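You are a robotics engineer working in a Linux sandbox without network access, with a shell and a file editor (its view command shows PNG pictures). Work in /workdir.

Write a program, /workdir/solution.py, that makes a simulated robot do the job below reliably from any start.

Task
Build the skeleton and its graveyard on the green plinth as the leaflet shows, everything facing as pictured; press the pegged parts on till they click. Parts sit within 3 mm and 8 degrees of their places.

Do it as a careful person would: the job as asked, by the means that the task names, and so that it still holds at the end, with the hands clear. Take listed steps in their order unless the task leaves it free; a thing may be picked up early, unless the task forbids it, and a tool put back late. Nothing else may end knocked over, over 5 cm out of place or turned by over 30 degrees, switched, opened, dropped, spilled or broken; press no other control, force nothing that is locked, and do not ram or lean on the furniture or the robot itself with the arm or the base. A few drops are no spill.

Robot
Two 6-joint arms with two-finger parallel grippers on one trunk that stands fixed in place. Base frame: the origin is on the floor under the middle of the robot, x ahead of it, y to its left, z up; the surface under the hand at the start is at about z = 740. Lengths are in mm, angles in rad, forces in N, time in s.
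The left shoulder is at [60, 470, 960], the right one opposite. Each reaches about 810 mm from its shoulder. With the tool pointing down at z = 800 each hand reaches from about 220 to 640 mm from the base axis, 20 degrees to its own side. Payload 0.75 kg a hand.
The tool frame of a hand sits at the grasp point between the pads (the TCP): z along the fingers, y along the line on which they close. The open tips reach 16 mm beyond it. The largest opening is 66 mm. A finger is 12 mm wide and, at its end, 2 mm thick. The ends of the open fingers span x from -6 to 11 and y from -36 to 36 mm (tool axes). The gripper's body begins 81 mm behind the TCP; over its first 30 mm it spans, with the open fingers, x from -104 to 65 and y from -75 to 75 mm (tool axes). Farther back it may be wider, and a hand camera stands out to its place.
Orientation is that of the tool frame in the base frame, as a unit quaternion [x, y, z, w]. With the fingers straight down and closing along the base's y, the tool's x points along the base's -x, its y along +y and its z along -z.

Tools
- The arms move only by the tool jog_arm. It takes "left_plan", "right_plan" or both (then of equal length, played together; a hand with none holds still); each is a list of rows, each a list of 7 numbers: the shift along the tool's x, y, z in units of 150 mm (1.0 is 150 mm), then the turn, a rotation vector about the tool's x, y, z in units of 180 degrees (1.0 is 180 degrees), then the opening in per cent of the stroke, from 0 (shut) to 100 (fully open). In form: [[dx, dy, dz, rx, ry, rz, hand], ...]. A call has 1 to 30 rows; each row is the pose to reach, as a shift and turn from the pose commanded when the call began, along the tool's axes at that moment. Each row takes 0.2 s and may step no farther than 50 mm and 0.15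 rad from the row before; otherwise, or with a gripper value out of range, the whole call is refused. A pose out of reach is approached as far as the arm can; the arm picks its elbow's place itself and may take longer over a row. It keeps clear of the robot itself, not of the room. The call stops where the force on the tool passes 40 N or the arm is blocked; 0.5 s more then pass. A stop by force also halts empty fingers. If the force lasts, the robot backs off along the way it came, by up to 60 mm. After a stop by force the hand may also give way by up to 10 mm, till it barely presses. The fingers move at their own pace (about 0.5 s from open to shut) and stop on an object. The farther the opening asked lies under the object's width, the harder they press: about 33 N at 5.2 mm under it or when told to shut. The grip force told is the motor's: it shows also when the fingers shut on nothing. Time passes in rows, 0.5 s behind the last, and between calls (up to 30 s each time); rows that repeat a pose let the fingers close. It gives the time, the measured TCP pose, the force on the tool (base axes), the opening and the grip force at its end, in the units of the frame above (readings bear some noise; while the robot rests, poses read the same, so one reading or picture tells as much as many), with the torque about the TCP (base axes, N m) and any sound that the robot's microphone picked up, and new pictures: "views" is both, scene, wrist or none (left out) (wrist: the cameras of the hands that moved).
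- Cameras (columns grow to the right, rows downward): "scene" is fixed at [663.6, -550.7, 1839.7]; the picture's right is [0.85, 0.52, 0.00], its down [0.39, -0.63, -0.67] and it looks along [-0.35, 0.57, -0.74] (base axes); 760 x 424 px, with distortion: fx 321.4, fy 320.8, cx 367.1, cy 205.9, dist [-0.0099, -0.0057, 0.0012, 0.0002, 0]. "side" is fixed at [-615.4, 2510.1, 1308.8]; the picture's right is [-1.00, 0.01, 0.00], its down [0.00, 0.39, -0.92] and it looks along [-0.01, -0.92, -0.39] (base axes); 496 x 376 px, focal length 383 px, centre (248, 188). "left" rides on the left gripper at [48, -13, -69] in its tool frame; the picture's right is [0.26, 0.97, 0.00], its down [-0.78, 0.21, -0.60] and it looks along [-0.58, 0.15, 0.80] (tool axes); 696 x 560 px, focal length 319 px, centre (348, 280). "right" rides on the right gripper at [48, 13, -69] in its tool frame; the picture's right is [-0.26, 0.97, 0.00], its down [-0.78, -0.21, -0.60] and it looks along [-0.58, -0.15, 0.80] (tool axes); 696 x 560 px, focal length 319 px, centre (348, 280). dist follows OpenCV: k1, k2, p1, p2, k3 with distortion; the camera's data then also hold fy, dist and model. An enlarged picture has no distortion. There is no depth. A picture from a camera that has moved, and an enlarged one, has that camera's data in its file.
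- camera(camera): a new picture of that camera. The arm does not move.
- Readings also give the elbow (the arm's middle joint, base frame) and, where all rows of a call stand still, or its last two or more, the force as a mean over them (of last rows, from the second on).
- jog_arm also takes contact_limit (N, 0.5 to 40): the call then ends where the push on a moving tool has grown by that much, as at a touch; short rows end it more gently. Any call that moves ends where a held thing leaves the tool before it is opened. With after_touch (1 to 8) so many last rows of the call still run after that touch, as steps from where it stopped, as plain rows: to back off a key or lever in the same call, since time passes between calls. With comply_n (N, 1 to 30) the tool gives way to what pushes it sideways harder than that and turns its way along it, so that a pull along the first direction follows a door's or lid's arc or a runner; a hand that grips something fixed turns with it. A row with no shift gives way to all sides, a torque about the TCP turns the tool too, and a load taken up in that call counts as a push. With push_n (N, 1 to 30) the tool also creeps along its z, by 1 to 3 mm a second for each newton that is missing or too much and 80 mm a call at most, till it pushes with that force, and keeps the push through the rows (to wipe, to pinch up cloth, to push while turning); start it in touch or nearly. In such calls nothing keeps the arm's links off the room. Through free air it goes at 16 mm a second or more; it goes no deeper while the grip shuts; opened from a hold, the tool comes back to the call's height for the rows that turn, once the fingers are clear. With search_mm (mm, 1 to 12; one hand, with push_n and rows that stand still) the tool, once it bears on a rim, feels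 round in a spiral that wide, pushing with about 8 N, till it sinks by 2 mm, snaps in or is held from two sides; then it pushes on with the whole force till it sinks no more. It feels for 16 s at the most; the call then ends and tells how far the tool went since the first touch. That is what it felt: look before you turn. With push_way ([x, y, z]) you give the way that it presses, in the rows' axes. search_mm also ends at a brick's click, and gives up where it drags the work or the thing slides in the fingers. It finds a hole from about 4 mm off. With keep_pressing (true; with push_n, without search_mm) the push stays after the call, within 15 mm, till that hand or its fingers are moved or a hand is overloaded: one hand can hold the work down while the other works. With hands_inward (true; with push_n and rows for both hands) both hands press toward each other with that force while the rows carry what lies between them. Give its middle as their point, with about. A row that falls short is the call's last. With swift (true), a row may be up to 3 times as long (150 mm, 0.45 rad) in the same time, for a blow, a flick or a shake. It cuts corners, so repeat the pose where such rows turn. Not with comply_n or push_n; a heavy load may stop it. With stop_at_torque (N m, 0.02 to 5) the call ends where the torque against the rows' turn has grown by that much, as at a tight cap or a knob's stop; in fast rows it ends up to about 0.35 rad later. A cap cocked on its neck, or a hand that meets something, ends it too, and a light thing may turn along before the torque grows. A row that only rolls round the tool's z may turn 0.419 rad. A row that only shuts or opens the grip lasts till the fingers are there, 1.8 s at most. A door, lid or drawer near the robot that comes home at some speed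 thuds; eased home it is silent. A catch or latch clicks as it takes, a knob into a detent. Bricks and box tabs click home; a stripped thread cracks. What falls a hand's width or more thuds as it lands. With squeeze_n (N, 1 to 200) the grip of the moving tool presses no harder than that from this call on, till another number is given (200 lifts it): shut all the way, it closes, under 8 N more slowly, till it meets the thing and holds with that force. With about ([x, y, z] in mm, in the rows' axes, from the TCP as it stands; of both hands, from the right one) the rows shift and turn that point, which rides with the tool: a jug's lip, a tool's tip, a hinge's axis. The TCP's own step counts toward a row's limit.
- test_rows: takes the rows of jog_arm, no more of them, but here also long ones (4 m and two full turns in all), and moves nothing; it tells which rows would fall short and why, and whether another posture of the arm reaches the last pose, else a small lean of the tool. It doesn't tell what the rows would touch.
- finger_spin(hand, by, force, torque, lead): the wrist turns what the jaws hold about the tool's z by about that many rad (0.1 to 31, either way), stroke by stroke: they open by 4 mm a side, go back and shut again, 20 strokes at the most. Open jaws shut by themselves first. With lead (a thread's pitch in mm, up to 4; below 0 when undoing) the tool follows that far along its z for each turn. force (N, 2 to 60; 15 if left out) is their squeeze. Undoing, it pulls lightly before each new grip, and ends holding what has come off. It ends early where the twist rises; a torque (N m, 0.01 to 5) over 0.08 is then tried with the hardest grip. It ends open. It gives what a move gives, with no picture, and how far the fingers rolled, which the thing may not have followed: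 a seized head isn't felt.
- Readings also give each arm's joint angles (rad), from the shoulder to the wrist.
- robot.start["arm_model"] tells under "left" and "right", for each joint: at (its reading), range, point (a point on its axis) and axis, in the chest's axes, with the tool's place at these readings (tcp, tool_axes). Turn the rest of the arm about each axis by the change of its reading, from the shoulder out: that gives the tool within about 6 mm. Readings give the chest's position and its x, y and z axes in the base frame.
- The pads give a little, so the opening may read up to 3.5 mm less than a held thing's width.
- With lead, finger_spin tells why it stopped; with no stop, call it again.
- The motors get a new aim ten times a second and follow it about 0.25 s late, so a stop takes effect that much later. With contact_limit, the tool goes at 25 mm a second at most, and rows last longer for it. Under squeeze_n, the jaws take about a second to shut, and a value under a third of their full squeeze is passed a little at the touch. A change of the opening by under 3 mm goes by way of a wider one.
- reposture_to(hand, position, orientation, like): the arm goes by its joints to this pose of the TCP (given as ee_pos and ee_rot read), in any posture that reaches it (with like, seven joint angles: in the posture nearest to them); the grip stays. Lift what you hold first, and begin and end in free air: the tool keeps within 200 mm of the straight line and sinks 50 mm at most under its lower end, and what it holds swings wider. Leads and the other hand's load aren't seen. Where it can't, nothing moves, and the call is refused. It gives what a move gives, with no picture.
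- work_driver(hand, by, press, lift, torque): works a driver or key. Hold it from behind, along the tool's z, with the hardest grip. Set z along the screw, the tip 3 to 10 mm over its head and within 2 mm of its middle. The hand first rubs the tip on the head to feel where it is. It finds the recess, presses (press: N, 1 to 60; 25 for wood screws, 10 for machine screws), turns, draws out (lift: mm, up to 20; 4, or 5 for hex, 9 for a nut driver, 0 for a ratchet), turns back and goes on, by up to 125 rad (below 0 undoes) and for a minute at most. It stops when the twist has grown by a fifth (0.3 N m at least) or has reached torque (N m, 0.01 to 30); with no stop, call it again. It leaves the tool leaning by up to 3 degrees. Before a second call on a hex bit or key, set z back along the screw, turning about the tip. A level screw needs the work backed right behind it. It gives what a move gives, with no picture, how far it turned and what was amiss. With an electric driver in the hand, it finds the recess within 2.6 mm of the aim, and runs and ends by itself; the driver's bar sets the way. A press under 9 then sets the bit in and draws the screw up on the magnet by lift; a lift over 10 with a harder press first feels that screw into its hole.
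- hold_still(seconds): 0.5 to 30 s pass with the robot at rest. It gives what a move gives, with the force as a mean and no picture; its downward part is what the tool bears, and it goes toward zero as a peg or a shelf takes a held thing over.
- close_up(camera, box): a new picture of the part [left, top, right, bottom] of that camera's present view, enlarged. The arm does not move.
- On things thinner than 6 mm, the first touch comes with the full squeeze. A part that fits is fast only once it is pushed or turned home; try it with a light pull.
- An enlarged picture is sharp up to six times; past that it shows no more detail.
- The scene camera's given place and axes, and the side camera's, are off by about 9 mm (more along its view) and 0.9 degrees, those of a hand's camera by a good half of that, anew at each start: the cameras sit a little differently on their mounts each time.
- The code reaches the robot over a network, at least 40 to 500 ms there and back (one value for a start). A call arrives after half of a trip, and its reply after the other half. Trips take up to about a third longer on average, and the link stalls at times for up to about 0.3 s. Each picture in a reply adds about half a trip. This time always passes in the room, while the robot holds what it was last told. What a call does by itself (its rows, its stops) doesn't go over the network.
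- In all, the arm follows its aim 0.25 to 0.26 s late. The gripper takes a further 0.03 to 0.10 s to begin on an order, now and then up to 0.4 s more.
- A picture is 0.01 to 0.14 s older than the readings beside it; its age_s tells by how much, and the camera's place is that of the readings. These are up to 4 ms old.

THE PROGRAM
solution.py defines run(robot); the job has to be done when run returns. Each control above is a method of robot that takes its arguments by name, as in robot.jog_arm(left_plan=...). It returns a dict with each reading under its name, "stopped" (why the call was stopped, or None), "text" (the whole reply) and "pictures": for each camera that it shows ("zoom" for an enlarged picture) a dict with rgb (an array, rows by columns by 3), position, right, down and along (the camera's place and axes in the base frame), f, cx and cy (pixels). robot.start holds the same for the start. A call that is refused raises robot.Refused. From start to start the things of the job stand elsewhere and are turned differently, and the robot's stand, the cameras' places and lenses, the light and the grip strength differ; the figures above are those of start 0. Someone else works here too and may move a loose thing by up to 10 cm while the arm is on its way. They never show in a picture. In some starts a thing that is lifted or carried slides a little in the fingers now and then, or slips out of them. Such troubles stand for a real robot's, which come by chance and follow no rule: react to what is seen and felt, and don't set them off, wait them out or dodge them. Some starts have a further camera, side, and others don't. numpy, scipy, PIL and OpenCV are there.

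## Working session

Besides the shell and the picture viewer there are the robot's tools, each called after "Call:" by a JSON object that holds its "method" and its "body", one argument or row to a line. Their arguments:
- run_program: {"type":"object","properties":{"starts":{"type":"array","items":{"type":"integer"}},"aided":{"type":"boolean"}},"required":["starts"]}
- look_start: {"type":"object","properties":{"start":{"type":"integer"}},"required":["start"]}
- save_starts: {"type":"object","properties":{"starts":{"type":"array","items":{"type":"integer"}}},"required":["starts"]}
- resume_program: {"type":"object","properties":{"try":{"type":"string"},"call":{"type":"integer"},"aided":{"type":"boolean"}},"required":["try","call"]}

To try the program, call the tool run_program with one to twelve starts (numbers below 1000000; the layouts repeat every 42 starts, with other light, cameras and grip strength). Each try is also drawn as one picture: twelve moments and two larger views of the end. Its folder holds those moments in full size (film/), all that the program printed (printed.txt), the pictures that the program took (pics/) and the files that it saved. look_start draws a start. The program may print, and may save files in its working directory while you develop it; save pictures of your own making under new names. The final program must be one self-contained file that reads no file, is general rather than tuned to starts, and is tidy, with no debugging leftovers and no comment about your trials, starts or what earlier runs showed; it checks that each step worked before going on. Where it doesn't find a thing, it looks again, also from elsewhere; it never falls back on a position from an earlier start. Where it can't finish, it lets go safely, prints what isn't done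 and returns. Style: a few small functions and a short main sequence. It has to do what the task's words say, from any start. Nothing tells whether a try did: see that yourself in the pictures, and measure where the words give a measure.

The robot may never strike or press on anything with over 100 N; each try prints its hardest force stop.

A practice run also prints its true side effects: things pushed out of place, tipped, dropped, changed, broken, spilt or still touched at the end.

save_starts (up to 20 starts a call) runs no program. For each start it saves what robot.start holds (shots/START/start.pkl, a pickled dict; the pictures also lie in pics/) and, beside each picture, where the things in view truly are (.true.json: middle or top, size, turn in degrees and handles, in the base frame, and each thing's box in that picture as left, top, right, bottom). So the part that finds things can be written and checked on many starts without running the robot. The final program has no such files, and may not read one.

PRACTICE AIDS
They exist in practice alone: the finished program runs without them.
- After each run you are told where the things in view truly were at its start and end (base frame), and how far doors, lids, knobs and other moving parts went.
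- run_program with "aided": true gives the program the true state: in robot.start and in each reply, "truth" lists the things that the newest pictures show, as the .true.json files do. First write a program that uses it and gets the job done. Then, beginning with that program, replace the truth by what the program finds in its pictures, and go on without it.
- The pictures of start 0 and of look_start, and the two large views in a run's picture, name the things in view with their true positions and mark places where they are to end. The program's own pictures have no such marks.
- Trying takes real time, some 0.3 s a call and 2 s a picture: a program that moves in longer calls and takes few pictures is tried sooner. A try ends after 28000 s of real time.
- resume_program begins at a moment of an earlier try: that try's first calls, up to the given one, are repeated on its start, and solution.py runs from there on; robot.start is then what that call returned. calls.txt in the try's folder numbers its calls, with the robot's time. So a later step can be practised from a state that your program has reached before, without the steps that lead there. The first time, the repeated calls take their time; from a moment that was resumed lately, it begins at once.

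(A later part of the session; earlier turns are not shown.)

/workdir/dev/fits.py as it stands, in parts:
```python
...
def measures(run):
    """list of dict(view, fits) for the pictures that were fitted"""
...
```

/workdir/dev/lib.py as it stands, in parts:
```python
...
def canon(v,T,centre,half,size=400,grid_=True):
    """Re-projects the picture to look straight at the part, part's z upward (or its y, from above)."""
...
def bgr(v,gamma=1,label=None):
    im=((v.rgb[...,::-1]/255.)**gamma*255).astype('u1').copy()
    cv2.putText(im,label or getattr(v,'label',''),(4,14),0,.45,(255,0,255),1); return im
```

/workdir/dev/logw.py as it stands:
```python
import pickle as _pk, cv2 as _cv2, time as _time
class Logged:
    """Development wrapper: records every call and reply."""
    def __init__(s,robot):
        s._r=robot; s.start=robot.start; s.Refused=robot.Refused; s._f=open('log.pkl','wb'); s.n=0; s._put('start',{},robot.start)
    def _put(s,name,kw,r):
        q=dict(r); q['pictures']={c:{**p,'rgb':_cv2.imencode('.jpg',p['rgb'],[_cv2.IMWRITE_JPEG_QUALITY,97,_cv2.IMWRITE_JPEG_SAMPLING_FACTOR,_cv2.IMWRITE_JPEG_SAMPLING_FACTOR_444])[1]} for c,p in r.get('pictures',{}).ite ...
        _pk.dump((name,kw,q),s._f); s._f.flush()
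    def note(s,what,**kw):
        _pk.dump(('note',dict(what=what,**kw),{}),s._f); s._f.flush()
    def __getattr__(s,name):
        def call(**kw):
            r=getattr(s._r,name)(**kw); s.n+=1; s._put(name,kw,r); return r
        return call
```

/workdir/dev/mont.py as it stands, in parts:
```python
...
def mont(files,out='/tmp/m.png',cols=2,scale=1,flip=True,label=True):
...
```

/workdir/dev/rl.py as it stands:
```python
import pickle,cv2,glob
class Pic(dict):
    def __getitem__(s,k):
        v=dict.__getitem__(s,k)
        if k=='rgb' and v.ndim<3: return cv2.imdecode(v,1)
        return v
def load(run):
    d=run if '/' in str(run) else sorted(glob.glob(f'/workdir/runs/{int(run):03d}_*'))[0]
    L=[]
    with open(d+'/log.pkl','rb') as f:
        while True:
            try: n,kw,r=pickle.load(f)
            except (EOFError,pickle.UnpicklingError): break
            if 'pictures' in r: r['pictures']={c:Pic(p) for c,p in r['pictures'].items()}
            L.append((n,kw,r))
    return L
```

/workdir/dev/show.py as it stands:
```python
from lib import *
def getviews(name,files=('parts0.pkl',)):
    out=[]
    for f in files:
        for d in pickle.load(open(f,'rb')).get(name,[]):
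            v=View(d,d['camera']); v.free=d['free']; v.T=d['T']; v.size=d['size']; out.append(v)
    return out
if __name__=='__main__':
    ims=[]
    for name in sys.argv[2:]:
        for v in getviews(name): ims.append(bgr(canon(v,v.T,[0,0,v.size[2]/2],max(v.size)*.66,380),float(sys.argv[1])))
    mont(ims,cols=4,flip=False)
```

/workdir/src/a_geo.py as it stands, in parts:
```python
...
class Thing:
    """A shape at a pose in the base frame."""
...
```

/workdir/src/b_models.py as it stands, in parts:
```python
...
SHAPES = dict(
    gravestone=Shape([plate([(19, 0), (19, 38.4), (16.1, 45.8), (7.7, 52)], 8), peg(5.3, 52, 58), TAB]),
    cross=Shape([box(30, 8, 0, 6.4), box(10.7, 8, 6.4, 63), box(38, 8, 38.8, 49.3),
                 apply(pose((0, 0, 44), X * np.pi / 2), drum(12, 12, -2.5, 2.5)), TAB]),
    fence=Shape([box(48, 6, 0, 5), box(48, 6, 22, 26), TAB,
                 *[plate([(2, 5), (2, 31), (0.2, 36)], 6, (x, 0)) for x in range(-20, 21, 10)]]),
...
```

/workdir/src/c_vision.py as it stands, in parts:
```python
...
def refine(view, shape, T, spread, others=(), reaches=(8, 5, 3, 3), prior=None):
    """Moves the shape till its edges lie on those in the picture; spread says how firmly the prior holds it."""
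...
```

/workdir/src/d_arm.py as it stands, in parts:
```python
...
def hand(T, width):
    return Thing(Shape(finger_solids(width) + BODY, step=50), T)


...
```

```bash
cd /workdir; cut -c1-190 runs/029*/out.txt | grep -v "refused\|aimed" | head -100
```

```text
CHECKPOINT ribcage 854
RIBCAGE
  plan ribcage left cost 0.0 tilt 0 w 33 goal [334.9 -20.8   1.6] [-0.9 -0.9  1.7  0.   0.7 -0.9] [-1.1 -0.5  0.7  0.   1.4 -2.6]
  locate ribcage 0.65 [ 0.5  1.7 -1.   0.2  0.1 -0.2]
  locate ribcage 0.64 [-0.2 -0.1 -0.5 -0.1 -0.2 -0. ]
  width 30.8 33 [ 0.   0.  -0.6]
  watch 0.2 270 [ 1.   0.  -0.3] [ 1.8 -1.   1.7 -1.2  1.3  2.8]
  measure [ 2.  -1.6 21.2  0.  -0.3  0.8] dH [ 1.8 -0.3 -0.6  0.2 -0.1  0.1] dB [ 2.5 -1.8 -2. ] [ 0.8  0.2 -0.1] 0.69 0.55 0.60 0.40 0.24! 0.59
  measure [-0.8 -0.4  8.1  0.  -0.   0.2] dH [-0.9  0.3  0.1 -0.  -0.3  0. ] dB [-1.2 -0.8  0.6] [-1.6 -0.2  0.3] 0.72 0.50! 0.61 0.40 0.29! 0.57
    dip 0 [1.9 0.6 2.4]
  measure [ 1.4  0.7  1.9  0.3 -0.9  0.2] dH [-0.3  0.1  0.1  0.1 -0.  -0. ] dB [-0.8 -0.1  0.3] [-0.4 -0.2  0.1] 0.68 0.48! 0.61 0.40 0.28! 0.58
    press 2 [ 3.1 -0.6 -1.4 -0.1 -1.3  0.3] [-0.7  1.8  0.8] 30.8
    press 4 [ 7.9 -0.5 -7.9 -0.1 -2.2  0.2] [-2.4  3.4  1.9] 30.8
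    press 6 [ 13.   -1.  -18.3  -0.1  -3.6   0.1] [ 0.2 -0.2  2.1] 30.8
    press 8 [ 13.1  -1.5 -19.4  -0.4  -3.5   0. ] [ 4. -8. 12.] 30.8
    press 11 [ 13.3  -1.7 -19.6  -0.7  -3.5  -0.2] [-2.2  2.  14.5] 30.8
    press 14 [ 13.4  -1.9 -19.7  -1.2  -3.8  -0.5] [-3.2  3.7 15.7] 30.8
    press 17 [ 13.3  -2.2 -19.9  -1.6  -3.8  -0.6] [-3.7  4.  18.3] 30.8
  measure [ 13.4  -1.4 -18.9  -1.5  -5.5  -0.3] dH [ 0.1  0.2 -0.3 -0.2 -1.5 -0.2] dB [-0.3  0.1 -0.1] [-0.3 -0.   0.3] 0.69 0.64! 0.60 0.36 0.28! 0.58
CHECKPOINT arm 906
ARM
  plan arm left cost 10.07 tilt 10 w 8 goal [334.9 -54.8  -0. ] [-0.7 -0.3  0.5 -0.1  1.5 -0.7] [-1.1 -0.4  0.4  0.2  1.5  2. ]
  locate arm 0.49 [-2.6  0.5  0.5 -0.6 -0.2 -0.5]
  locate arm 0.5 [ 0.2 -0.4  0.2 -0.  -0.1  0.2]
  width 6.9 8 [1.8 0.  2.6]
  watch -0.01 210 [-0.2  0.9 -0.3] [ 0.3 -0.7  1.7  1.5  1.5  0.1]
  measure [ 2.1  0.9 27.8 -1.2  0.1 -0.2] dH [ 0.5  1.3 -1.1 -0.9 -0.   0.8] dB [-1.7  2.1 -0.4] [-3.6  2.3 -1.3] 0.47 0.25! 0.37 0.16! 0.15! 0.47
  measure [ 0.7  0.1 13.1 -0.4 -0.3  0.5] dH [ 0.5 -1.  -0.2 -0.4  0.1 -0.6] dB [ 0.4  0.1 -0.1] [-0.3  0.2  0.2] 0.50 0.22! 0.40 0.19! 0.19! 0.47
    dip 0 [0.2 0.1 7. ]
    dip 2 [-0.4  1.5 -0.4]
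  measure [-1.9  1.7  0.6  0.6 -0.1  0.4] dH [-1.5 -0.3 -2.1 -0.1  0.4  0.2] dB [0.1 0.2 0.8] [-0.5 -0.9 -1.5] 0.48 0.22! 0.42 0.21! 0.18! 0.55
    press 2 [-3.2  3.7 -6.6  1.4  0.7  0.5] [-3.1  5.9 -0.5] 6.9
  measure [-2.6  3.5 -4.3  1.3  0.6  1. ] dH [ 0.7 -0.1 -0.2  0.   0.  -0.5] dB [ 0.1 -0.1 -0.1] [-0.4  0.7 -0.3] 0.50 0.24! 0.38 0.21! 0.17! 0.57
CHECKPOINT arm 961
ARM
  plan arm left cost 4.68 tilt 5 w 8 goal [334.9  13.2  -0. ] [-0.8 -0.4  0.7  0.1  1.2  2.3] [-1.  -0.6  0.8 -0.1  1.5 -1. ]
  locate arm 0.47 [-2.7  2.3 -0.1  0.3 -0.5 -1.1]
  locate arm 0.37 [-0.1 -0.3  0.  -0.2  0.1 -0.5]
  width 6.9 8 [0.7 0.  0.3]
  watch -0.04 210 [-0.5  0.8 -0.3] [ 0.4 -0.6  1.4  1.5  1.5  0.8]
  measure [ 0.9  0.2 22.6 -0.  -0.2  0.3] dH [-0.1 -0.  -0.1  0.1 -0.2 -0.2] dB [ 0.4  0.9 -0.4] [-0.4 -0.9  0.4] 0.33! 0.17! 0.53! 0.19! 0.19! 0.36
TROUBLE the arm and its seat cannot be made out
```

```bash
cd /workdir/dev; rm -f /tmp/m.png; python fits.py 29 0 1 3r 5 7r 9r >/dev/null
```

```text
(no output)
```

View /tmp/m.png

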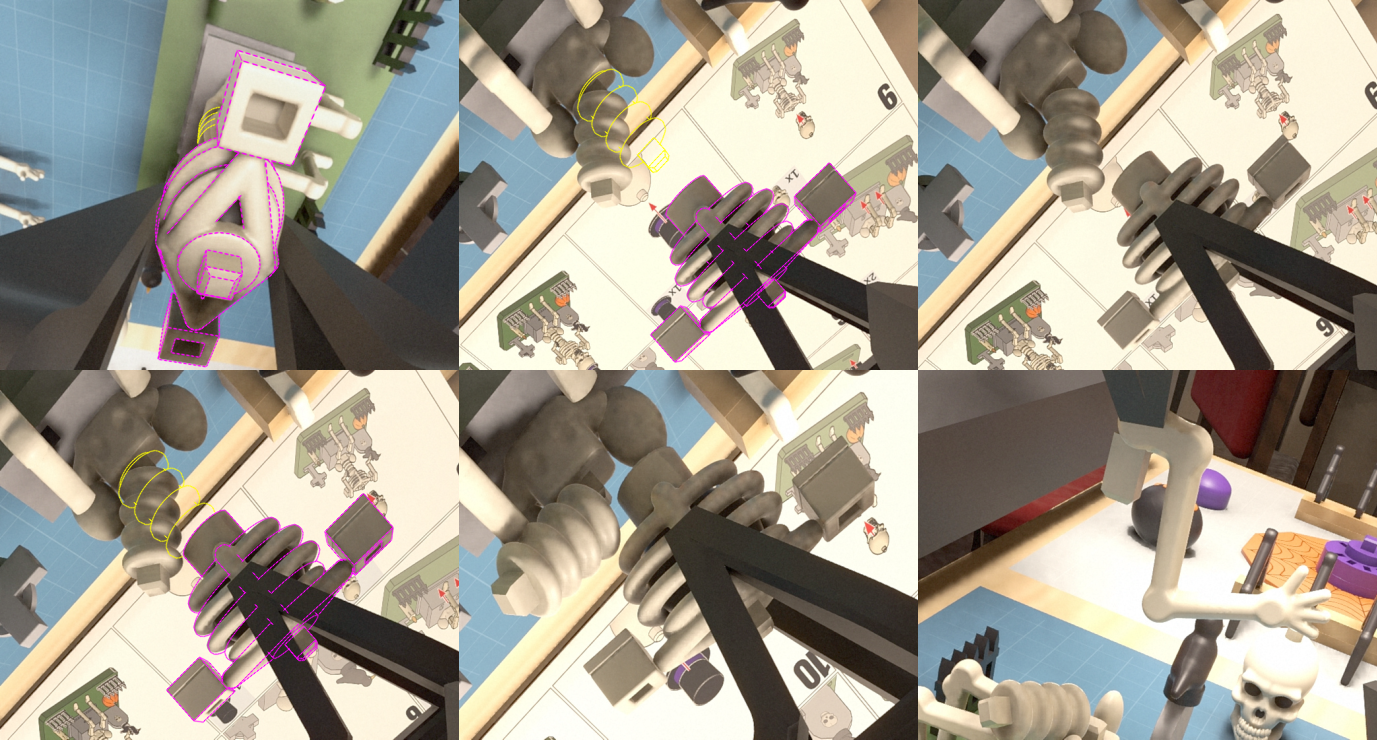

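```bash
cd /workdir/dev; rm -f /tmp/m.png; cat > t20.py <<'E'
from show import *
ims=[]
for name in sys.argv[1:]:
    for v in getviews(name): ims.append(bgr(canon(v,v.T,[0,0,v.size[2]/2],max(v.size)*.62,345),1.1))
mont(ims,cols=4,flip=False)
E
python t20.py 'grinning skull'
```

```text
(no output)
```

View /tmp/m.png

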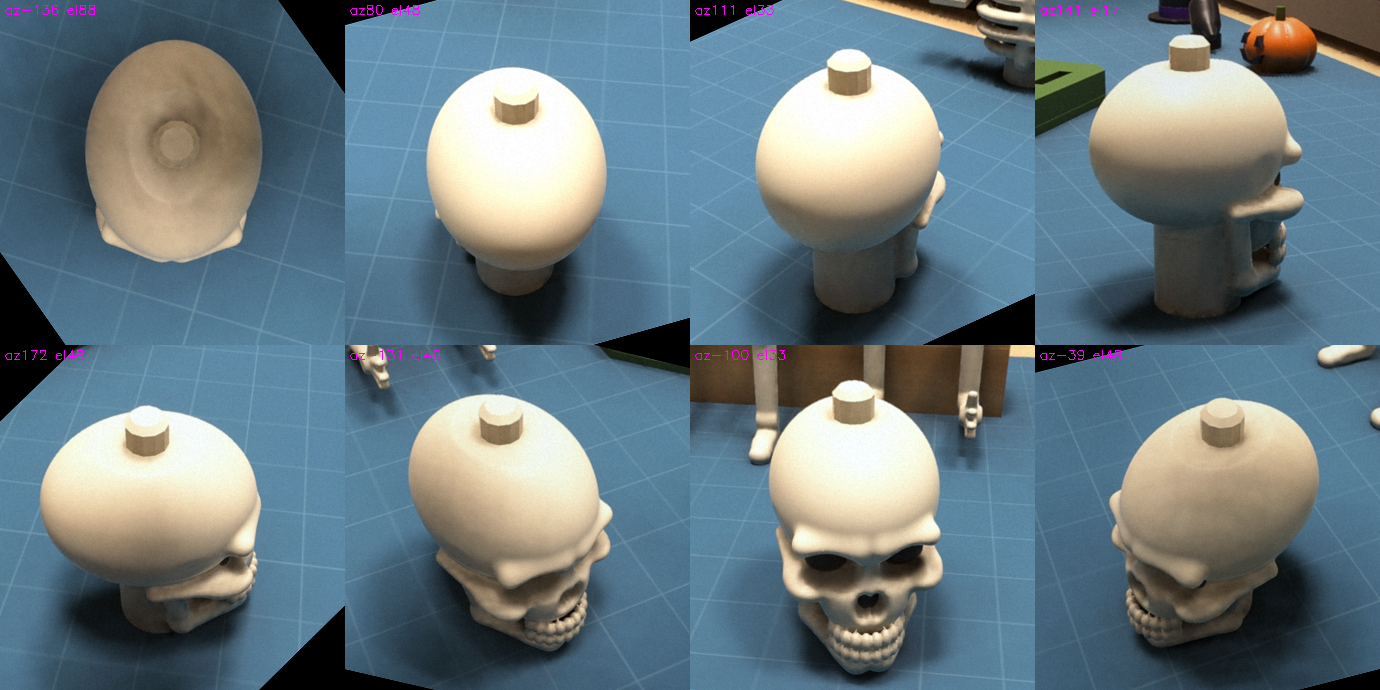

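```bash
cd /workdir/dev; cat > gather.py <<'E'
from fits import *
P={}
for run in sys.argv[1:]:
    V=[v for v in measures(run) if any(n['what']=='fit' for n in v.notes)]
    for a,b in zip(V[::2],V[1::2]):
        Fa,Fb=([n for n in v.notes if n['what']=='fit'] for v in (a,b))
        if len(Fa)<2 or len(Fb)<2: continue
        for v,F in ((a,Fa),(b,Fb)):
            for n,m in (F,F[::-1]):
                sh=SHAPES[n['name']]; oth=[Thing(SHAPES[m['name']],m['T'])]
                if v is b: oth.append(hand(Fb[1]['T']@inv(Fa[1]['T'])@a.tool,a.width+3))
                f=refine(v,sh,n['T'],(2,2,2,.02,.02,.02),oth,(3,))
                if f.score>.33 and f.length>250:
                    w=canon(v,n['T'],sh.middle,sh.radius+5,int(2*(sh.radius+5)*(5.5 if sh.radius<80 else 3)))
                    P.setdefault(n['name'],[]).append(dict(rgb=w.rgb,f=w.f,cx=w.centre[0]+.5,cy=w.centre[1]+.5,camera=w.camera,free=w.free,T=n['T'],others=[(o.shape.solids,o.T) for o in oth],label=w.label,score=f.score,held=n['j']%2,watcher=v is b,run=run))
pickle.dump(P,open('parts1.pkl','wb'))
for k,v in P.items(): print(k,[f"{i}:{d['label']} {d['score']:.2f}" for i,d in enumerate(v) if d['watcher']][:14],len(v))
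E
grep -c measure ../runs/01[678]*/out.txt; python gather.py 17 18 21 27 28 29 2>&1 | cut -c1-420
```

```text
../runs/016_start0/out.txt:0
../runs/017_start0/out.txt:1
../runs/018_start0/out.txt:33
plinth ['1:az134 el15 0.66', '3:az134 el15 0.63', '5:az133 el15 0.63', '7:az133 el15 0.63', '9:az133 el15 0.64', '11:az134 el15 0.62', '13:az134 el15 0.63', '15:az133 el15 0.59', '17:az134 el15 0.60', '20:az-72 el30 0.67', '22:az-72 el30 0.67', '24:az-71 el30 0.67', '26:az-71 el30 0.66', '28:az-110 el30 0.65'] 76
fence ['1:az-61 el13 0.51', '3:az-61 el14 0.52', '5:az-61 el14 0.55', '7:az-61 el13 0.53', '9:az-61 el13 0.52', '11:az-62 el14 0.53', '13:az-61 el14 0.52', '15:az-62 el17 0.65', '17:az-61 el17 0.65'] 22
cross ['1:az-88 el20 0.57', '3:az-91 el23 0.54', '5:az-91 el26 0.66', '7:az-91 el26 0.67'] 8
gravestone ['1:az-90 el22 0.59', '3:az-90 el23 0.49', '5:az-89 el23 0.52', '7:az-91 el23 0.66', '9:az-90 el23 0.62', '11:az-91 el26 0.80', '13:az-92 el27 0.81', '15:az-75 el24 0.63', '17:az-75 el24 0.63', '19:az-75 el23 0.60', '20:az-75 el23 0.61'] 21
candle [] 8
pumpkin ['1:az136 el10 0.57', '3:az134 el11 0.49', '5:az134 el11 0.44', '7:az135 el12 0.45', '9:az135 el13 0.46', '11:az135 el12 0.47', '13:az135 el12 0.47', '15:az135 el12 0.51', '17:az135 el13 0.53'] 19
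raven ['1:az-74 el11 0.60', '3:az-74 el14 0.64', '5:az-73 el15 0.58', '7:az-73 el15 0.61'] 8
pelvis ['1:az1 el14 0.60', '3:az2 el15 0.59', '5:az2 el16 0.59', '7:az2 el17 0.61', '9:az2 el20 0.60', '11:az2 el20 0.67', '13:az2 el20 0.64', '15:az2 el20 0.69'] 16
leg ['1:az96 el19 0.56', '3:az96 el20 0.54', '4:az97 el21 0.55', '5:az99 el23 0.38', '6:az97 el22 0.62', '7:az99 el22 0.62'] 8
backbone ['1:az0 el13 0.34', '3:az1 el14 0.37', '5:az1 el14 0.38', '7:az1 el15 0.38', '8:az-90 el21 0.44', '9:az-90 el21 0.45', '10:az-90 el21 0.41', '11:az-90 el21 0.42', '12:az-90 el22 0.47', '13:az-90 el22 0.47', '14:az-90 el22 0.45', '15:az-89 el22 0.45', '16:az-90 el22 0.47', '17:az-89 el22 0.49'] 22
ribcage ['4:az92 el11 0.34', '6:az93 el12 0.42', '10:az92 el12 0.35', '13:az92 el13 0.43', '19:az90 el9 0.59', '21:az91 el12 0.58', '23:az91 el13 0.59', '25:az92 el19 0.57'] 26
arm ['1:az-82 el18 0.44', '3:az-83 el20 0.51', '5:az-83 el25 0.52', '6:az-83 el44 0.47', '7:az-51 el18 0.35', '8:az-50 el20 0.36', '9:az-50 el21 0.40', '11:az-82 el16 0.47', '13:az-81 el20 0.48', '15:az-81 el25 0.56', '17:az-82 el27 0.57', '18:az-68 el17 0.36'] 19
skull ['1:az-150 el8 0.33'] 5
hat ['1:az-105 el15 0.57', '3:az-104 el14 0.55', '5:az-105 el17 0.57'] 6
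```

```bash
cd /workdir; ls; ls src dev runs; wc -l src/*.py; cat dev/build.sh
```

```text
dev
pics
runs
shots
solution.py
src
start0
dev:
base.py
build.sh
bundle.py
cal0.pkl
common.py
f1.py
f2.py
f3.py
fitm.py
fits.py
gather.py
lay.py
lib.py
logw.py
m1.py
m2.py
m3.py
m4.py
m5.py
m6.py
m7.py
m8.py
mont.py
parts.py
parts0.pkl
parts1.pkl
rect.py
rl.py
show.py
t1.py
t10.py
t11.py
t12.py
t13.py
t14.py
t15.py
t16.py
t17.py
t18.py
t19.py
t2.py
t20.py
t3.py
t4.py
t5.py
t6.py
t7.py
t8.py
t9.py
vis.py

runs:
004_start0
005_start0
006_start0
007_start0
008_start0
008_start42
009_start0
010_start0
011_start0
011_start30
011_start5
012_start0
013_start0
014_start0
015_start0
016_start0
017_start0
018_start0
019_start0
019_start42
020_start0
021_start0
022_start0
022_start42
023_start0
024_start0
025_start0
026_start42
027_start0
028_start0
029_start0

src:
a_geo.py
b_models.py
c_vision.py
d_arm.py
e_survey.py
f_plan.py
g_hands.py
y_dev.py
  215 src/a_geo.py
   37 src/b_models.py
  150 src/c_vision.py
  323 src/d_arm.py
  121 src/e_survey.py
  141 src/f_plan.py
  206 src/g_hands.py
   14 src/y_dev.py
 1207 total
#!/bin/bash
# usage: build.sh main.py [run label]
cd /workdir; cat src/[a-y]_*.py dev/logw.py dev/common.py $1 > solution.py
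if [ -n "$2" ]; then (cd dev; python - $2 $3 <<'P' >> ../solution.py
import sys,pickle,base64
from rl import load
st=[kw for n,kw,r in load(sys.argv[1]) if n=='note' and kw['what']=='state' and (kw['label']==sys.argv[2] or str(kw['n'])==sys.argv[2])][-1]
print('resume at call',st['n'],file=sys.stderr)
print("N0=%d"%st["n"])
print("import base64\nSTATE=_pk.loads(base64.b64decode(%r))"%base64.b64encode(pickle.dumps(st['state'])))
P
); fi
python -m py_compile solution.py && rm -rf __pycache__ && wc -l solution.py
```

```bash
cd /workdir; cat src/a_geo.py src/b_models.py
```

```text
from copy import copy
from heapq import heapify, heappop, heappush
from itertools import count, product

import cv2
import numpy as np
from numpy import radians as rad
from numpy.linalg import inv, norm
from scipy.spatial import ConvexHull
from scipy.spatial.distance import cdist
from scipy.spatial.transform import Rotation

TABLE = 740.0
X, Y, Z = np.eye(3)


class Trouble(Exception):
    """A step did not go as planned."""


# ---------------------------------------------------------------- poses (4 x 4 matrices)

def pose(shift=(0, 0, 0), turn=(0, 0, 0)):
    T = np.eye(4)
    T[:3, :3] = cv2.Rodrigues(np.array(turn, float))[0]
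    T[:3, 3] = shift
    return T


def flat(x, y, z, yaw=0.0):
    return pose((x, y, z), Z * yaw)


def twist(T):
    return np.r_[T[:3, 3], Rotation.from_matrix(T[:3, :3]).as_rotvec()]


def nudged(T, step):
    return T @ pose(step[:3], step[3:6])


def apply(T, points):
    return np.asarray(points) @ T[:3, :3].T + T[:3, 3]


def unit(v):
    return v / norm(v, axis=-1, keepdims=True)


def heading(T):
    return np.arctan2(T[1, 0] - T[0, 1], T[0, 0] + T[1, 1])


def raised(T, height):
    return pose(Z * height) @ T


DOWN = pose(turn=Y * np.pi)


# ---------------------------------------------------------------- shapes made of convex solids

def box(x, y, z0, z1, at=(0, 0)):
    corners = ((-1, -1), (1, -1), (1, 1), (-1, 1))
    return np.array([[at[0] + i * x / 2, at[1] + j * y / 2, z] for z in (z0, z1) for i, j in corners], float)


def ring(r, z, at=(0, 0), n=24):
    a = np.arange(n) * 2 * np.pi / n
    return np.c_[np.c_[np.cos(a), np.sin(a)] * r + at, np.full(n, z)]


def drum(r0, r1, z0, z1, at=(0, 0), n=24):
    return np.r_[ring(r0, z0, at, n), ring(r1, z1, at, n)]


def disc(radii, z, edge):
    """A round or oval disc with a rounded edge."""
    return np.concatenate([ring(np.array(radii) - edge * (1 - np.cos(a)), z + edge * np.sin(a), n=28)
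                           for a in rad([-80, -40, 0, 40, 80])])


def peg(width, z0, z1, at=(0, 0), bevel=1.3):
    return np.r_[box(width, width, z0, z1 - bevel, at), box(width - 2 * bevel, width - 2 * bevel, z1, z1, at)]


def block(x, y, z0, z1, at=(0, 0), r=2.0):
    """A box with rounded upright edges."""
    return np.concatenate([drum(r, r, z0, z1, corner[:2], 12) for corner in rim(x - 2 * r, y - 2 * r, 0, at)])


def ball(centre, radii, lean=0.0):
    n = int(np.clip(40 * np.max(radii) ** 0.7, 40, 320))
    k = np.arange(n) + 0.5
    z = 1 - 2 * k / n
    s = np.sqrt(1 - z * z)
    sphere = np.c_[s * np.cos(2.39996 * k), s * np.sin(2.39996 * k), z] * (1 + 2 / n)
    return apply(pose(centre, Y * rad(lean)), sphere * radii)


def rod(a, b, r, r1=None):
    return np.r_[ball(a, r), ball(b, r1 or r)]


def bone(*joints):
    """A piece of a flat-sided bone round the circles (x, z, radius)."""
    return np.concatenate([ball((x, 0, z), r) for x, z, r in joints]).clip([-99, -4, -99], [99, 4, 99])


def plate(half, thickness, at=(0, 0)):
    """A flat solid from the right half of its outline in x and z."""
    return np.array([[at[0] + s * x, at[1] + t * thickness / 2, z] for x, z in half for s in (-1, 1) for t in (-1, 1)])


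def spun(solid, count):
    return [apply(pose(turn=Z * 2 * np.pi * k / count), solid) for k in range(count)]


def mirrored(*solids):
    return [V * [s, 1, 1] for V in solids for s in (1, -1)]


def rim(x, y, z, at=(0, 0)):
    return box(x, y, z, z, at)[:4]


class Shape:
    """Convex solids, and the rims of holes in their tops, with points sampled along all edges."""

    def __init__(self, solids, rims=(), step=1.5):
        self.solids, self.rims, self.planes, edges = solids, rims, [], []
        self.corners = np.concatenate([*solids, *rims])
        first = 0
        for k, V in enumerate(solids):
            hull = ConvexHull(V)
            faces = hull.equations
            self.planes.append(faces[np.unique(faces.round(5), axis=0, return_index=True)[1]])
            for f, (ends, beside) in enumerate(zip(hull.simplices + first, hull.neighbors)):
                edges += [[ends[i - 1], ends[i - 2], k, *faces[f, :3], *faces[g, :3]] for i, g in enumerate(beside)
                          if g > f and faces[f, :3] @ faces[g, :3] < 0.99999]
            first += len(V)
        for loop in rims:
            out = unit(np.cross(loop, np.roll(loop, -1, axis=0)).sum(0))
            edges += [[first + i, first + (i + 1) % len(loop), -1, *out, *out] for i in range(len(loop))]
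            first += len(loop)
        edges = np.array(edges)
        start, end = self.corners[edges[:, :2].astype(int).T]
        length = norm(end - start, axis=1)
        count = np.ceil(length / step).astype(int)
        i = np.repeat(np.arange(len(count)), count)
        along = np.concatenate([(np.arange(n) + 0.5) / n for n in count])[:, None]
        self.idx, self.t = edges[i, :2].astype(int), along  # DEV
        self.points, self.tangents = start[i] + along * (end - start)[i], unit(end - start)[i]
        self.lengths, self.owner, self.sides = (length / count)[i], edges[i, 2], edges[i, 3:].reshape(-1, 2, 3)
        self.sharp = (self.sides.prod(1).sum(1) < 0.72) | (self.owner < 0)
        self.low, self.high = self.corners.min(0), self.corners.max(0)
        self.middle, self.radius = (self.low + self.high) / 2, norm(self.high - self.low) / 2
        self.bounds = [((V.min(0) + V.max(0)) / 2, norm(np.ptp(V, axis=0)) / 2) for V in solids]

    def hides(self, points, eye, margin=-0.05, owner=-1):
        """Which of the points the shape hides from the eye."""
        hidden, rays = np.zeros(len(points), bool), eye - points
        ways = unit(rays)
        for k, (faces, (centre, radius)) in enumerate(zip(self.planes, self.bounds)):
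            to = centre - points
            near = (to * to).sum(1) - (to * ways).sum(1) ** 2 < (radius + margin + 1) ** 2
            i = np.flatnonzero(near & ~hidden & (owner != k))
            rate = rays[i] @ faces[:, :3].T + 1e-9
            t = (margin - points[i] @ faces[:, :3].T - faces[:, 3]) / rate
            hidden[i] = np.where(rate < 0, t, 0).max(1, initial=0) < np.where(rate > 0, t, 1).min(1, initial=1)
        return hidden

    def visible(self, eye):
        """The edge points that show from the eye: outlines and sharp edges."""
        facing = np.einsum('nsk,nk->ns', self.sides, eye - self.points) > 0
        i = np.flatnonzero((facing[:, 0] != facing[:, 1]) | (facing[:, 0] & self.sharp))
        return i[~self.hides(self.points[i], eye, owner=self.owner[i])]

    def distance(self, points):
        """About how far the points lie outside the shape."""
        return np.min([(points @ faces[:, :3].T + faces[:, 3]).max(1) for faces in self.planes], axis=0)


class Thing:
    """A shape at a pose in the base frame."""

    def __init__(self, shape, T):
        self.shape, self.T = shape, T

    @property
    def middle(self):
        return apply(self.T, self.shape.middle)

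    @property
    def corners(self):
        return apply(self.T, self.shape.corners)


def joined(things, T):
    """The things as one shape, in the frame T."""
    solids, rims = ([apply(inv(T) @ thing.T, V) for thing in things for V in getattr(thing.shape, kind)] for kind in ('solids', 'rims'))
    return Shape(solids, rims, step=2.5)


def gap(points, things, limit=30.0):
    """How near the points come to any of the things, if nearer than the limit."""
    low, high = points.min(0), points.max(0)
    for thing in things:
        if norm(thing.middle - thing.middle.clip(low, high)) < thing.shape.radius + limit:
            local = apply(inv(thing.T), points)
            near = local[((local > thing.shape.low - limit) & (local < thing.shape.high + limit)).all(1)]
            limit = thing.shape.distance(near).min(initial=limit)
            if limit < 0:
                break
    return limit


# ---------------------------------------------------------------- the kit

PLINTH = Shape([np.r_[box(190, 114, 0, 13), box(174, 130, 0, 13)], box(71, 49, 13, 16.5, (0, 19)),
                box(68.1, 46.1, 16, 53, (0, 19)), peg(10, 53, 61, (0, 26)), peg(8, 13, 20, (-66, -6))],
               [*mirrored(rim(24.2, 6.3, 13, (66, 42)), rim(24.1, 6.2, 13, (66, -52)), rim(6.2, 10.2, 53, (15, 5))),
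                ring(6.4, 13, (66, -6))], step=2.5)
TRAY, RACK = Shape([box(130, 126, 0, 12)], step=4), Shape([box(25, 145, 0, 40)], step=4)
TAB = np.r_[box(23.4, 5.4, -8, 0), rim(21.4, 3.4, -9)]
SHAPES = dict(
    gravestone=Shape([plate([(19, 0), (19, 38.4), (16.1, 45.8), (7.7, 52)], 8), peg(5.3, 52, 58), TAB]),
    cross=Shape([box(30, 8, 0, 6.4), box(10.7, 8, 6.4, 63), box(38, 8, 38.8, 49.3),
                 apply(pose((0, 0, 44), X * np.pi / 2), drum(12, 12, -2.5, 2.5)), TAB]),
    fence=Shape([box(48, 6, 0, 5), box(48, 6, 22, 26), TAB,
                 *[plate([(2, 5), (2, 31), (0.2, 36)], 6, (x, 0)) for x in range(-20, 21, 10)]]),
    candle=Shape([drum(5.9, 5.9, -9, 32), ball((0, 0, 38.5), (2.9, 2.9, 6.5))]),
    hat=Shape([drum(19, 19, 0, 2), drum(12.2, 13.4, 2, 26), drum(12.8, 12.8, 2, 7.7)]),
    leg=Shape([bone((0, 5.8, 5.3)), bone((2, 5.9, 4.2), (34, 9, 3.9)), bone((34.3, 9.6, 5.3)), bone((38, 4.6, 4.4)),
               bone((36.2, 4, 3.8), (40.3, -30, 3.3)), bone((40.5, -29.7, 4.2)), bone((40.7, -35.6, 4.3), (55.4, -36.6, 3.5)), box(9, 5, -8, 2)]),
    arm=Shape([bone((0, 6, 5.3)), bone((2, 5.9, 4.1), (12, 4.9, 4)), bone((12.9, 4.2, 4.6)), bone((13, 3, 3.4), (15.9, -30, 3.2)),
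               bone((15.5, -30.3, 4)), bone((16, -29.9, 3.6), (42, -21.5, 2.9)), bone((42, -21.3, 4.1)), box(9, 5, -8, 2),
               *[bone((43.5, -20.5, 1.5), (x, z, 1.4)) for x, z in ((45.4, -11.2), (52.3, -14), (54.2, -18.5), (53.1, -22.9))]]),
    backbone=Shape([*[disc((9.9, 9.9), 3.7 + k * 7.5, 2.6) for k in range(4)], peg(8, 29, 36), drum(6.9, 6.9, 0, 28)]),
    pelvis=Shape([block(20, 18.3, 0, 17, r=3), peg(8, 17, 24),
                  *mirrored(ball((18.4, 0, 16.4), (7.8, 4.9, 10.8)), np.r_[ball((17.1, 0, 8.6), 3.6), ball((7.9, 0, 5.1), (4, 7.8, 4.8))])]),
    ribcage=Shape([drum(9.5, 9.5, 0, 44), peg(8, 44, 51), *mirrored(box(15, 15, 28.3, 41.8, (34, 0))),
                   *[rod((0, s * 11, 40.3), (u * 23.9, 0, 39.2), 3.1) for s in (1, -1) for u in (1, -1)],
                   *spun(rod((0, 13.5, 12.9), (0, 12.5, 38.6), 2.8), 2), disc((19.2, 14.2), 13.8, 2.2), disc((22.9, 16.3), 20.6, 2.2),
                   disc((23.4, 16.5), 28, 2.2), disc((20.7, 14.7), 33.4, 2.2)], mirrored(rim(6.7, 8.7, 41.8, (34, 0)))),
    skull=Shape([drum(9.5, 9.5, 0, 25), ball((0, 0.4, 41), (19.5, 24.3, 19.6)), np.r_[drum(4.5, 4.5, 59, 64.4, n=12), ring(3.2, 66, n=12)],
                 *mirrored(rod((13.5, -19.3, 35.7), (2, -22.3, 35.2), 2.7), rod((15, -19, 23.3), (17.6, -4, 24.2), 2.5),
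                           rod((14.2, -5.9, 20), (13, -7.9, 5), 2.3), rod((12.8, -7.9, 3.9), (3, -21.7, 3.1), 2.7)), ball((0, -16.7, 12.6), (10.7, 9.8, 11.2))]),
    raven=Shape([drum(8, 8, 0, 6.8), ball((-1.1, 0, 16.6), (13.3, 7.7, 6.9), 45), ball((-6.9, 0, 28.9), 5.5),
                 rod((-11.9, 0, 28.8), (-18.9, 0, 28.3), 2, 0.4), rod((6.2, 0, 12.2), (15.6, 0, 9.1), 4.2, 2.1)]),
    pumpkin=Shape([*spun(ball((7.6, 0, 11.3), (9.2, 9.3, 11.2)), 8), drum(2.3, 2, 22, 29),
                   *mirrored(plate([(3.1, 13), (0.1, 18.2)], 8, (5.9, -12.5))), plate([(9.1, 9), (5.7, 5.5)], 8, (0, -12.5))]))
```

```bash
cd /workdir; cat src/c_vision.py
```

```text
# ---------------------------------------------------------------- pictures

def camera_pose(picture):
    T = pose(picture['position'])
    T[:3, :3] = Rotation.from_matrix(np.c_[picture['right'], picture['down'], picture['along']]).as_matrix()
    return T


class View:
    """A picture, the camera's pose in the base frame, and the pixels that the fingers leave free."""

    def __init__(self, picture, camera):
        self.rgb, self.camera = picture['rgb'], camera
        self.f, self.centre = picture['f'], np.array([picture['cx'], picture['cy']]) - 0.5
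        self.image = cv2.GaussianBlur(np.sqrt(self.rgb.astype('f') / 255 + 0.01), (0, 0), 0.7)
        self.free = np.zeros(self.rgb.shape[:2], np.uint8)
        self.free[3:-3, 3:-3] = 1
        self.maps = {}

    def project(self, points):
        """Pixels of points given in the camera's frame."""
        return self.centre + self.f * points[..., :2] / np.maximum(points[..., 2:], 1)

    def pixel(self, points):
        return self.project(apply(inv(self.camera), points))

    def ground(self, pixels, z):
        """Where the rays through the pixels meet the height z."""
        rays = np.c_[(np.reshape(pixels, (-1, 2)) - self.centre) / self.f, np.ones(np.size(pixels) // 2)]
        rays = rays @ self.camera[:3, :3].T
        return self.camera[:3, 3] + rays * (z - self.camera[2, 3]) / np.minimum(rays[:, 2:], -0.01)

    def at(self, table, pixels, *more):
        u, v = np.moveaxis(np.clip(np.rint(pixels), 0, np.array(self.free.shape[::-1]) - 1).astype(int), -1, 0)
        return table[(v, u, *more)]

    def cover(self, solids, T, margin=4):
        """Marks what the solids (at T in the camera's frame) hide."""
        for V in solids:
            outline = cv2.convexHull(np.int32(self.project(apply(T, V))))
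            cv2.fillConvexPoly(self.free, outline, 0)
            cv2.polylines(self.free, [outline], True, 0, 2 * margin)

    def edge_map(self, spread):
        """For 8 directions, how surely an edge of that direction lies within the spread of each pixel."""
        if spread not in self.maps:
            dx, dy = (cv2.Sobel(self.image, -1, i, 1 - i, scale=1 / 8) for i in (1, 0))
            xx, xy, yy = (dx * dx).sum(2), (dx * dy).sum(2), (dy * dy).sum(2)
            strength, angle, layers = (xx + yy) / (xx + yy + 0.015 ** 2), np.arctan2(2 * xy, xx - yy), []
            for k in range(8):
                layer = strength * np.maximum(np.cos(angle - k * np.pi / 4), 0) ** 2
                layer = cv2.GaussianBlur(cv2.dilate(layer, np.ones((spread, spread))), (0, 0), spread / 2)
                layers.append(np.where(self.free, layer, 0.2))
            self.maps[spread] = np.dstack(layers)
        return self.maps[spread]

    def nearest_edges(self, pixels, normals, reach):
        """The likeliest edge along each normal: its distance and how clear it is."""
        steps, rows = np.arange(-reach - 2, reach + 3), np.arange(len(pixels))
        line = pixels[:, None] + normals[:, None] * steps[:, None]
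        aside = (normals[:, ::-1] * [1, -1])[:, None]
        colours = sum(cv2.remap(self.image, (line + k * aside).astype('f'), None, cv2.INTER_LINEAR,
                                borderMode=cv2.BORDER_REPLICATE) for k in (-1.5, 0, 1.5))
        slope = norm(colours[:, 2:] - colours[:, :-2], axis=2) / 6
        mid = slope[:, 1:-1]
        peaks = (mid >= slope[:, :-2]) & (mid >= slope[:, 2:]) & (self.at(self.free, line[:, 2:-2]) > 0)
        j = (peaks * mid / (mid + 0.03) * np.exp(-(steps[2:-2] / reach) ** 2)).argmax(1)
        a, b, c = slope[rows, j], slope[rows, j + 1], slope[rows, j + 2]
        distance = steps[j + 2] + np.clip((a - c) / 2 / np.minimum(a - 2 * b + c, -1e-9), -0.5, 0.5)
        return distance, peaks[rows, j] * b * b / (b * b + 0.012 ** 2)


class Fit:
    """A shape's pose in the base frame, the share of its edges found (score), and the information on the pose."""

    def __init__(self, T, score=0.0, information=None, length=0.0):
        self.T, self.score, self.information, self.length = T, score, information, length

    def noise(self, view, floor):
        """The covariance of the pose, with what the shape's own errors add, mostly along the line of sight."""
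        ray = np.r_[apply(inv(self.T), view.camera[:3, 3]), 0, 0, 0]
        return inv(self.information + np.eye(6) * 1e-4) + np.diag(np.square(floor)) + np.outer(ray, ray) * 0.012 ** 2


def outline(view, shape, T, others=()):
    """The visible edge points of the shape at T: index, pixel, normal in the picture and length in pixels."""
    eye, seen = view.camera[:3, 3], inv(view.camera) @ T
    i = shape.visible(apply(inv(T), eye))
    way = unit(apply(T, shape.middle) - eye)
    for other in others:
        if norm(np.cross(other.middle - eye, way)) < other.shape.radius + shape.radius:
            i = i[~other.shape.hides(apply(inv(other.T) @ T, shape.points[i]), apply(inv(other.T), eye), 0.5)]
    pixels = view.project(apply(seen, shape.points[i]))
    way = view.project(apply(seen, shape.points[i] + shape.tangents[i] * shape.lengths[i, None] / 10)) - pixels + 1e-9
    return i, pixels, unit(way)[:, ::-1] * [1, -1], np.minimum(10 * norm(way, axis=1), 6)


def refine(view, shape, T, spread, others=(), reaches=(8, 5, 3, 3), prior=None):
    """Moves the shape till its edges lie on those in the picture; spread says how firmly the prior holds it."""
    prior = T if prior is None else prior
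    hold = np.diag(np.array(spread, float) ** -2) if np.ndim(spread) == 1 else spread
    for reach in reaches:
        i, pixels, normals, length = outline(view, shape, T, others)
        free = view.at(view.free, pixels) > 0
        if free.sum() < 8:
            return Fit(T)
        points, pixels, normals, length = shape.points[i[free]], pixels[free], normals[free], length[free]
        distance, clear = view.nearest_edges(pixels, normals, reach)
        edges = pixels + normals * distance[:, None]
        for scale in np.maximum(0.6, reach * np.array([0.5, 0.3, 0.2, 0.15])):
            seen = inv(view.camera) @ T
            P = apply(seen, points)
            miss = ((edges - view.project(P)) * normals).sum(1)
            pull = view.f / P[:, 2:] * np.c_[normals, -(normals * P[:, :2]).sum(1) / P[:, 2]] @ seen[:3, :3]
            J = np.c_[pull, np.cross(points, pull)]
            weight = clear * length / 30 / (scale + miss ** 2 / scale) ** 2
            information = J.T @ (J * weight[:, None])
            step = np.linalg.solve(information + hold, J.T @ (weight * miss) - hold @ twist(inv(prior) @ T))
            T = nudged(T, step)
    found = (clear * length / (1 + miss ** 2)).sum()
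    fit = Fit(T, found / length.sum(), information, found)
    fit.dev = dict(i=i[free], tgt=edges, n=normals, w=clear * length / 6, e=miss)  # DEV
    return fit


def grid(radius, step, axes=(X, Y)):
    line = np.arange(-round(radius / step), round(radius / step) + 1) * step
    return np.stack(np.meshgrid(*[line] * len(axes)), -1).reshape(-1, len(axes)) @ np.array(axes)


def search(view, shape, guesses, radius, spread, others=(), axes=(X, Y), keep=4, blur=3):
    """Tries each guessed pose at all shifts within the radius, refines the best few and ranks them."""
    edges, ranked = view.edge_map(blur), []
    shifts = grid(radius, blur * norm(guesses[0][:3, 3] - view.camera[:3, 3]) / view.f, axes)
    for T in guesses:
        i, _, normals, length = outline(view, shape, T, others)
        if len(i):
            some = np.searchsorted(np.cumsum(length), np.linspace(0, length.sum(), 90, endpoint=False))
            way = np.rint(np.arctan2(normals[some, 1], normals[some, 0]) * 8 / np.pi).astype(int) % 8
            scores = view.at(edges, view.pixel(apply(T, shape.points[i[some]]) + shifts[:, None]), way).mean(1)
            for _ in range(-(-keep // len(guesses))):
                best = shifts[scores.argmax()]
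                ranked.append((scores.max(), pose(best) @ T))
                scores[norm(shifts - best, axis=1) < radius / 3] = 0
    ranked.sort(key=lambda item: -item[0])
    reaches = (3 * blur, 2 * blur, 4, 3, 3)
    fits = [refine(view, shape, T, spread, others, reaches) for _, T in ranked[:keep]]
    return sorted(fits, key=lambda fit: -fit.score) or [Fit(guesses[0])]
```

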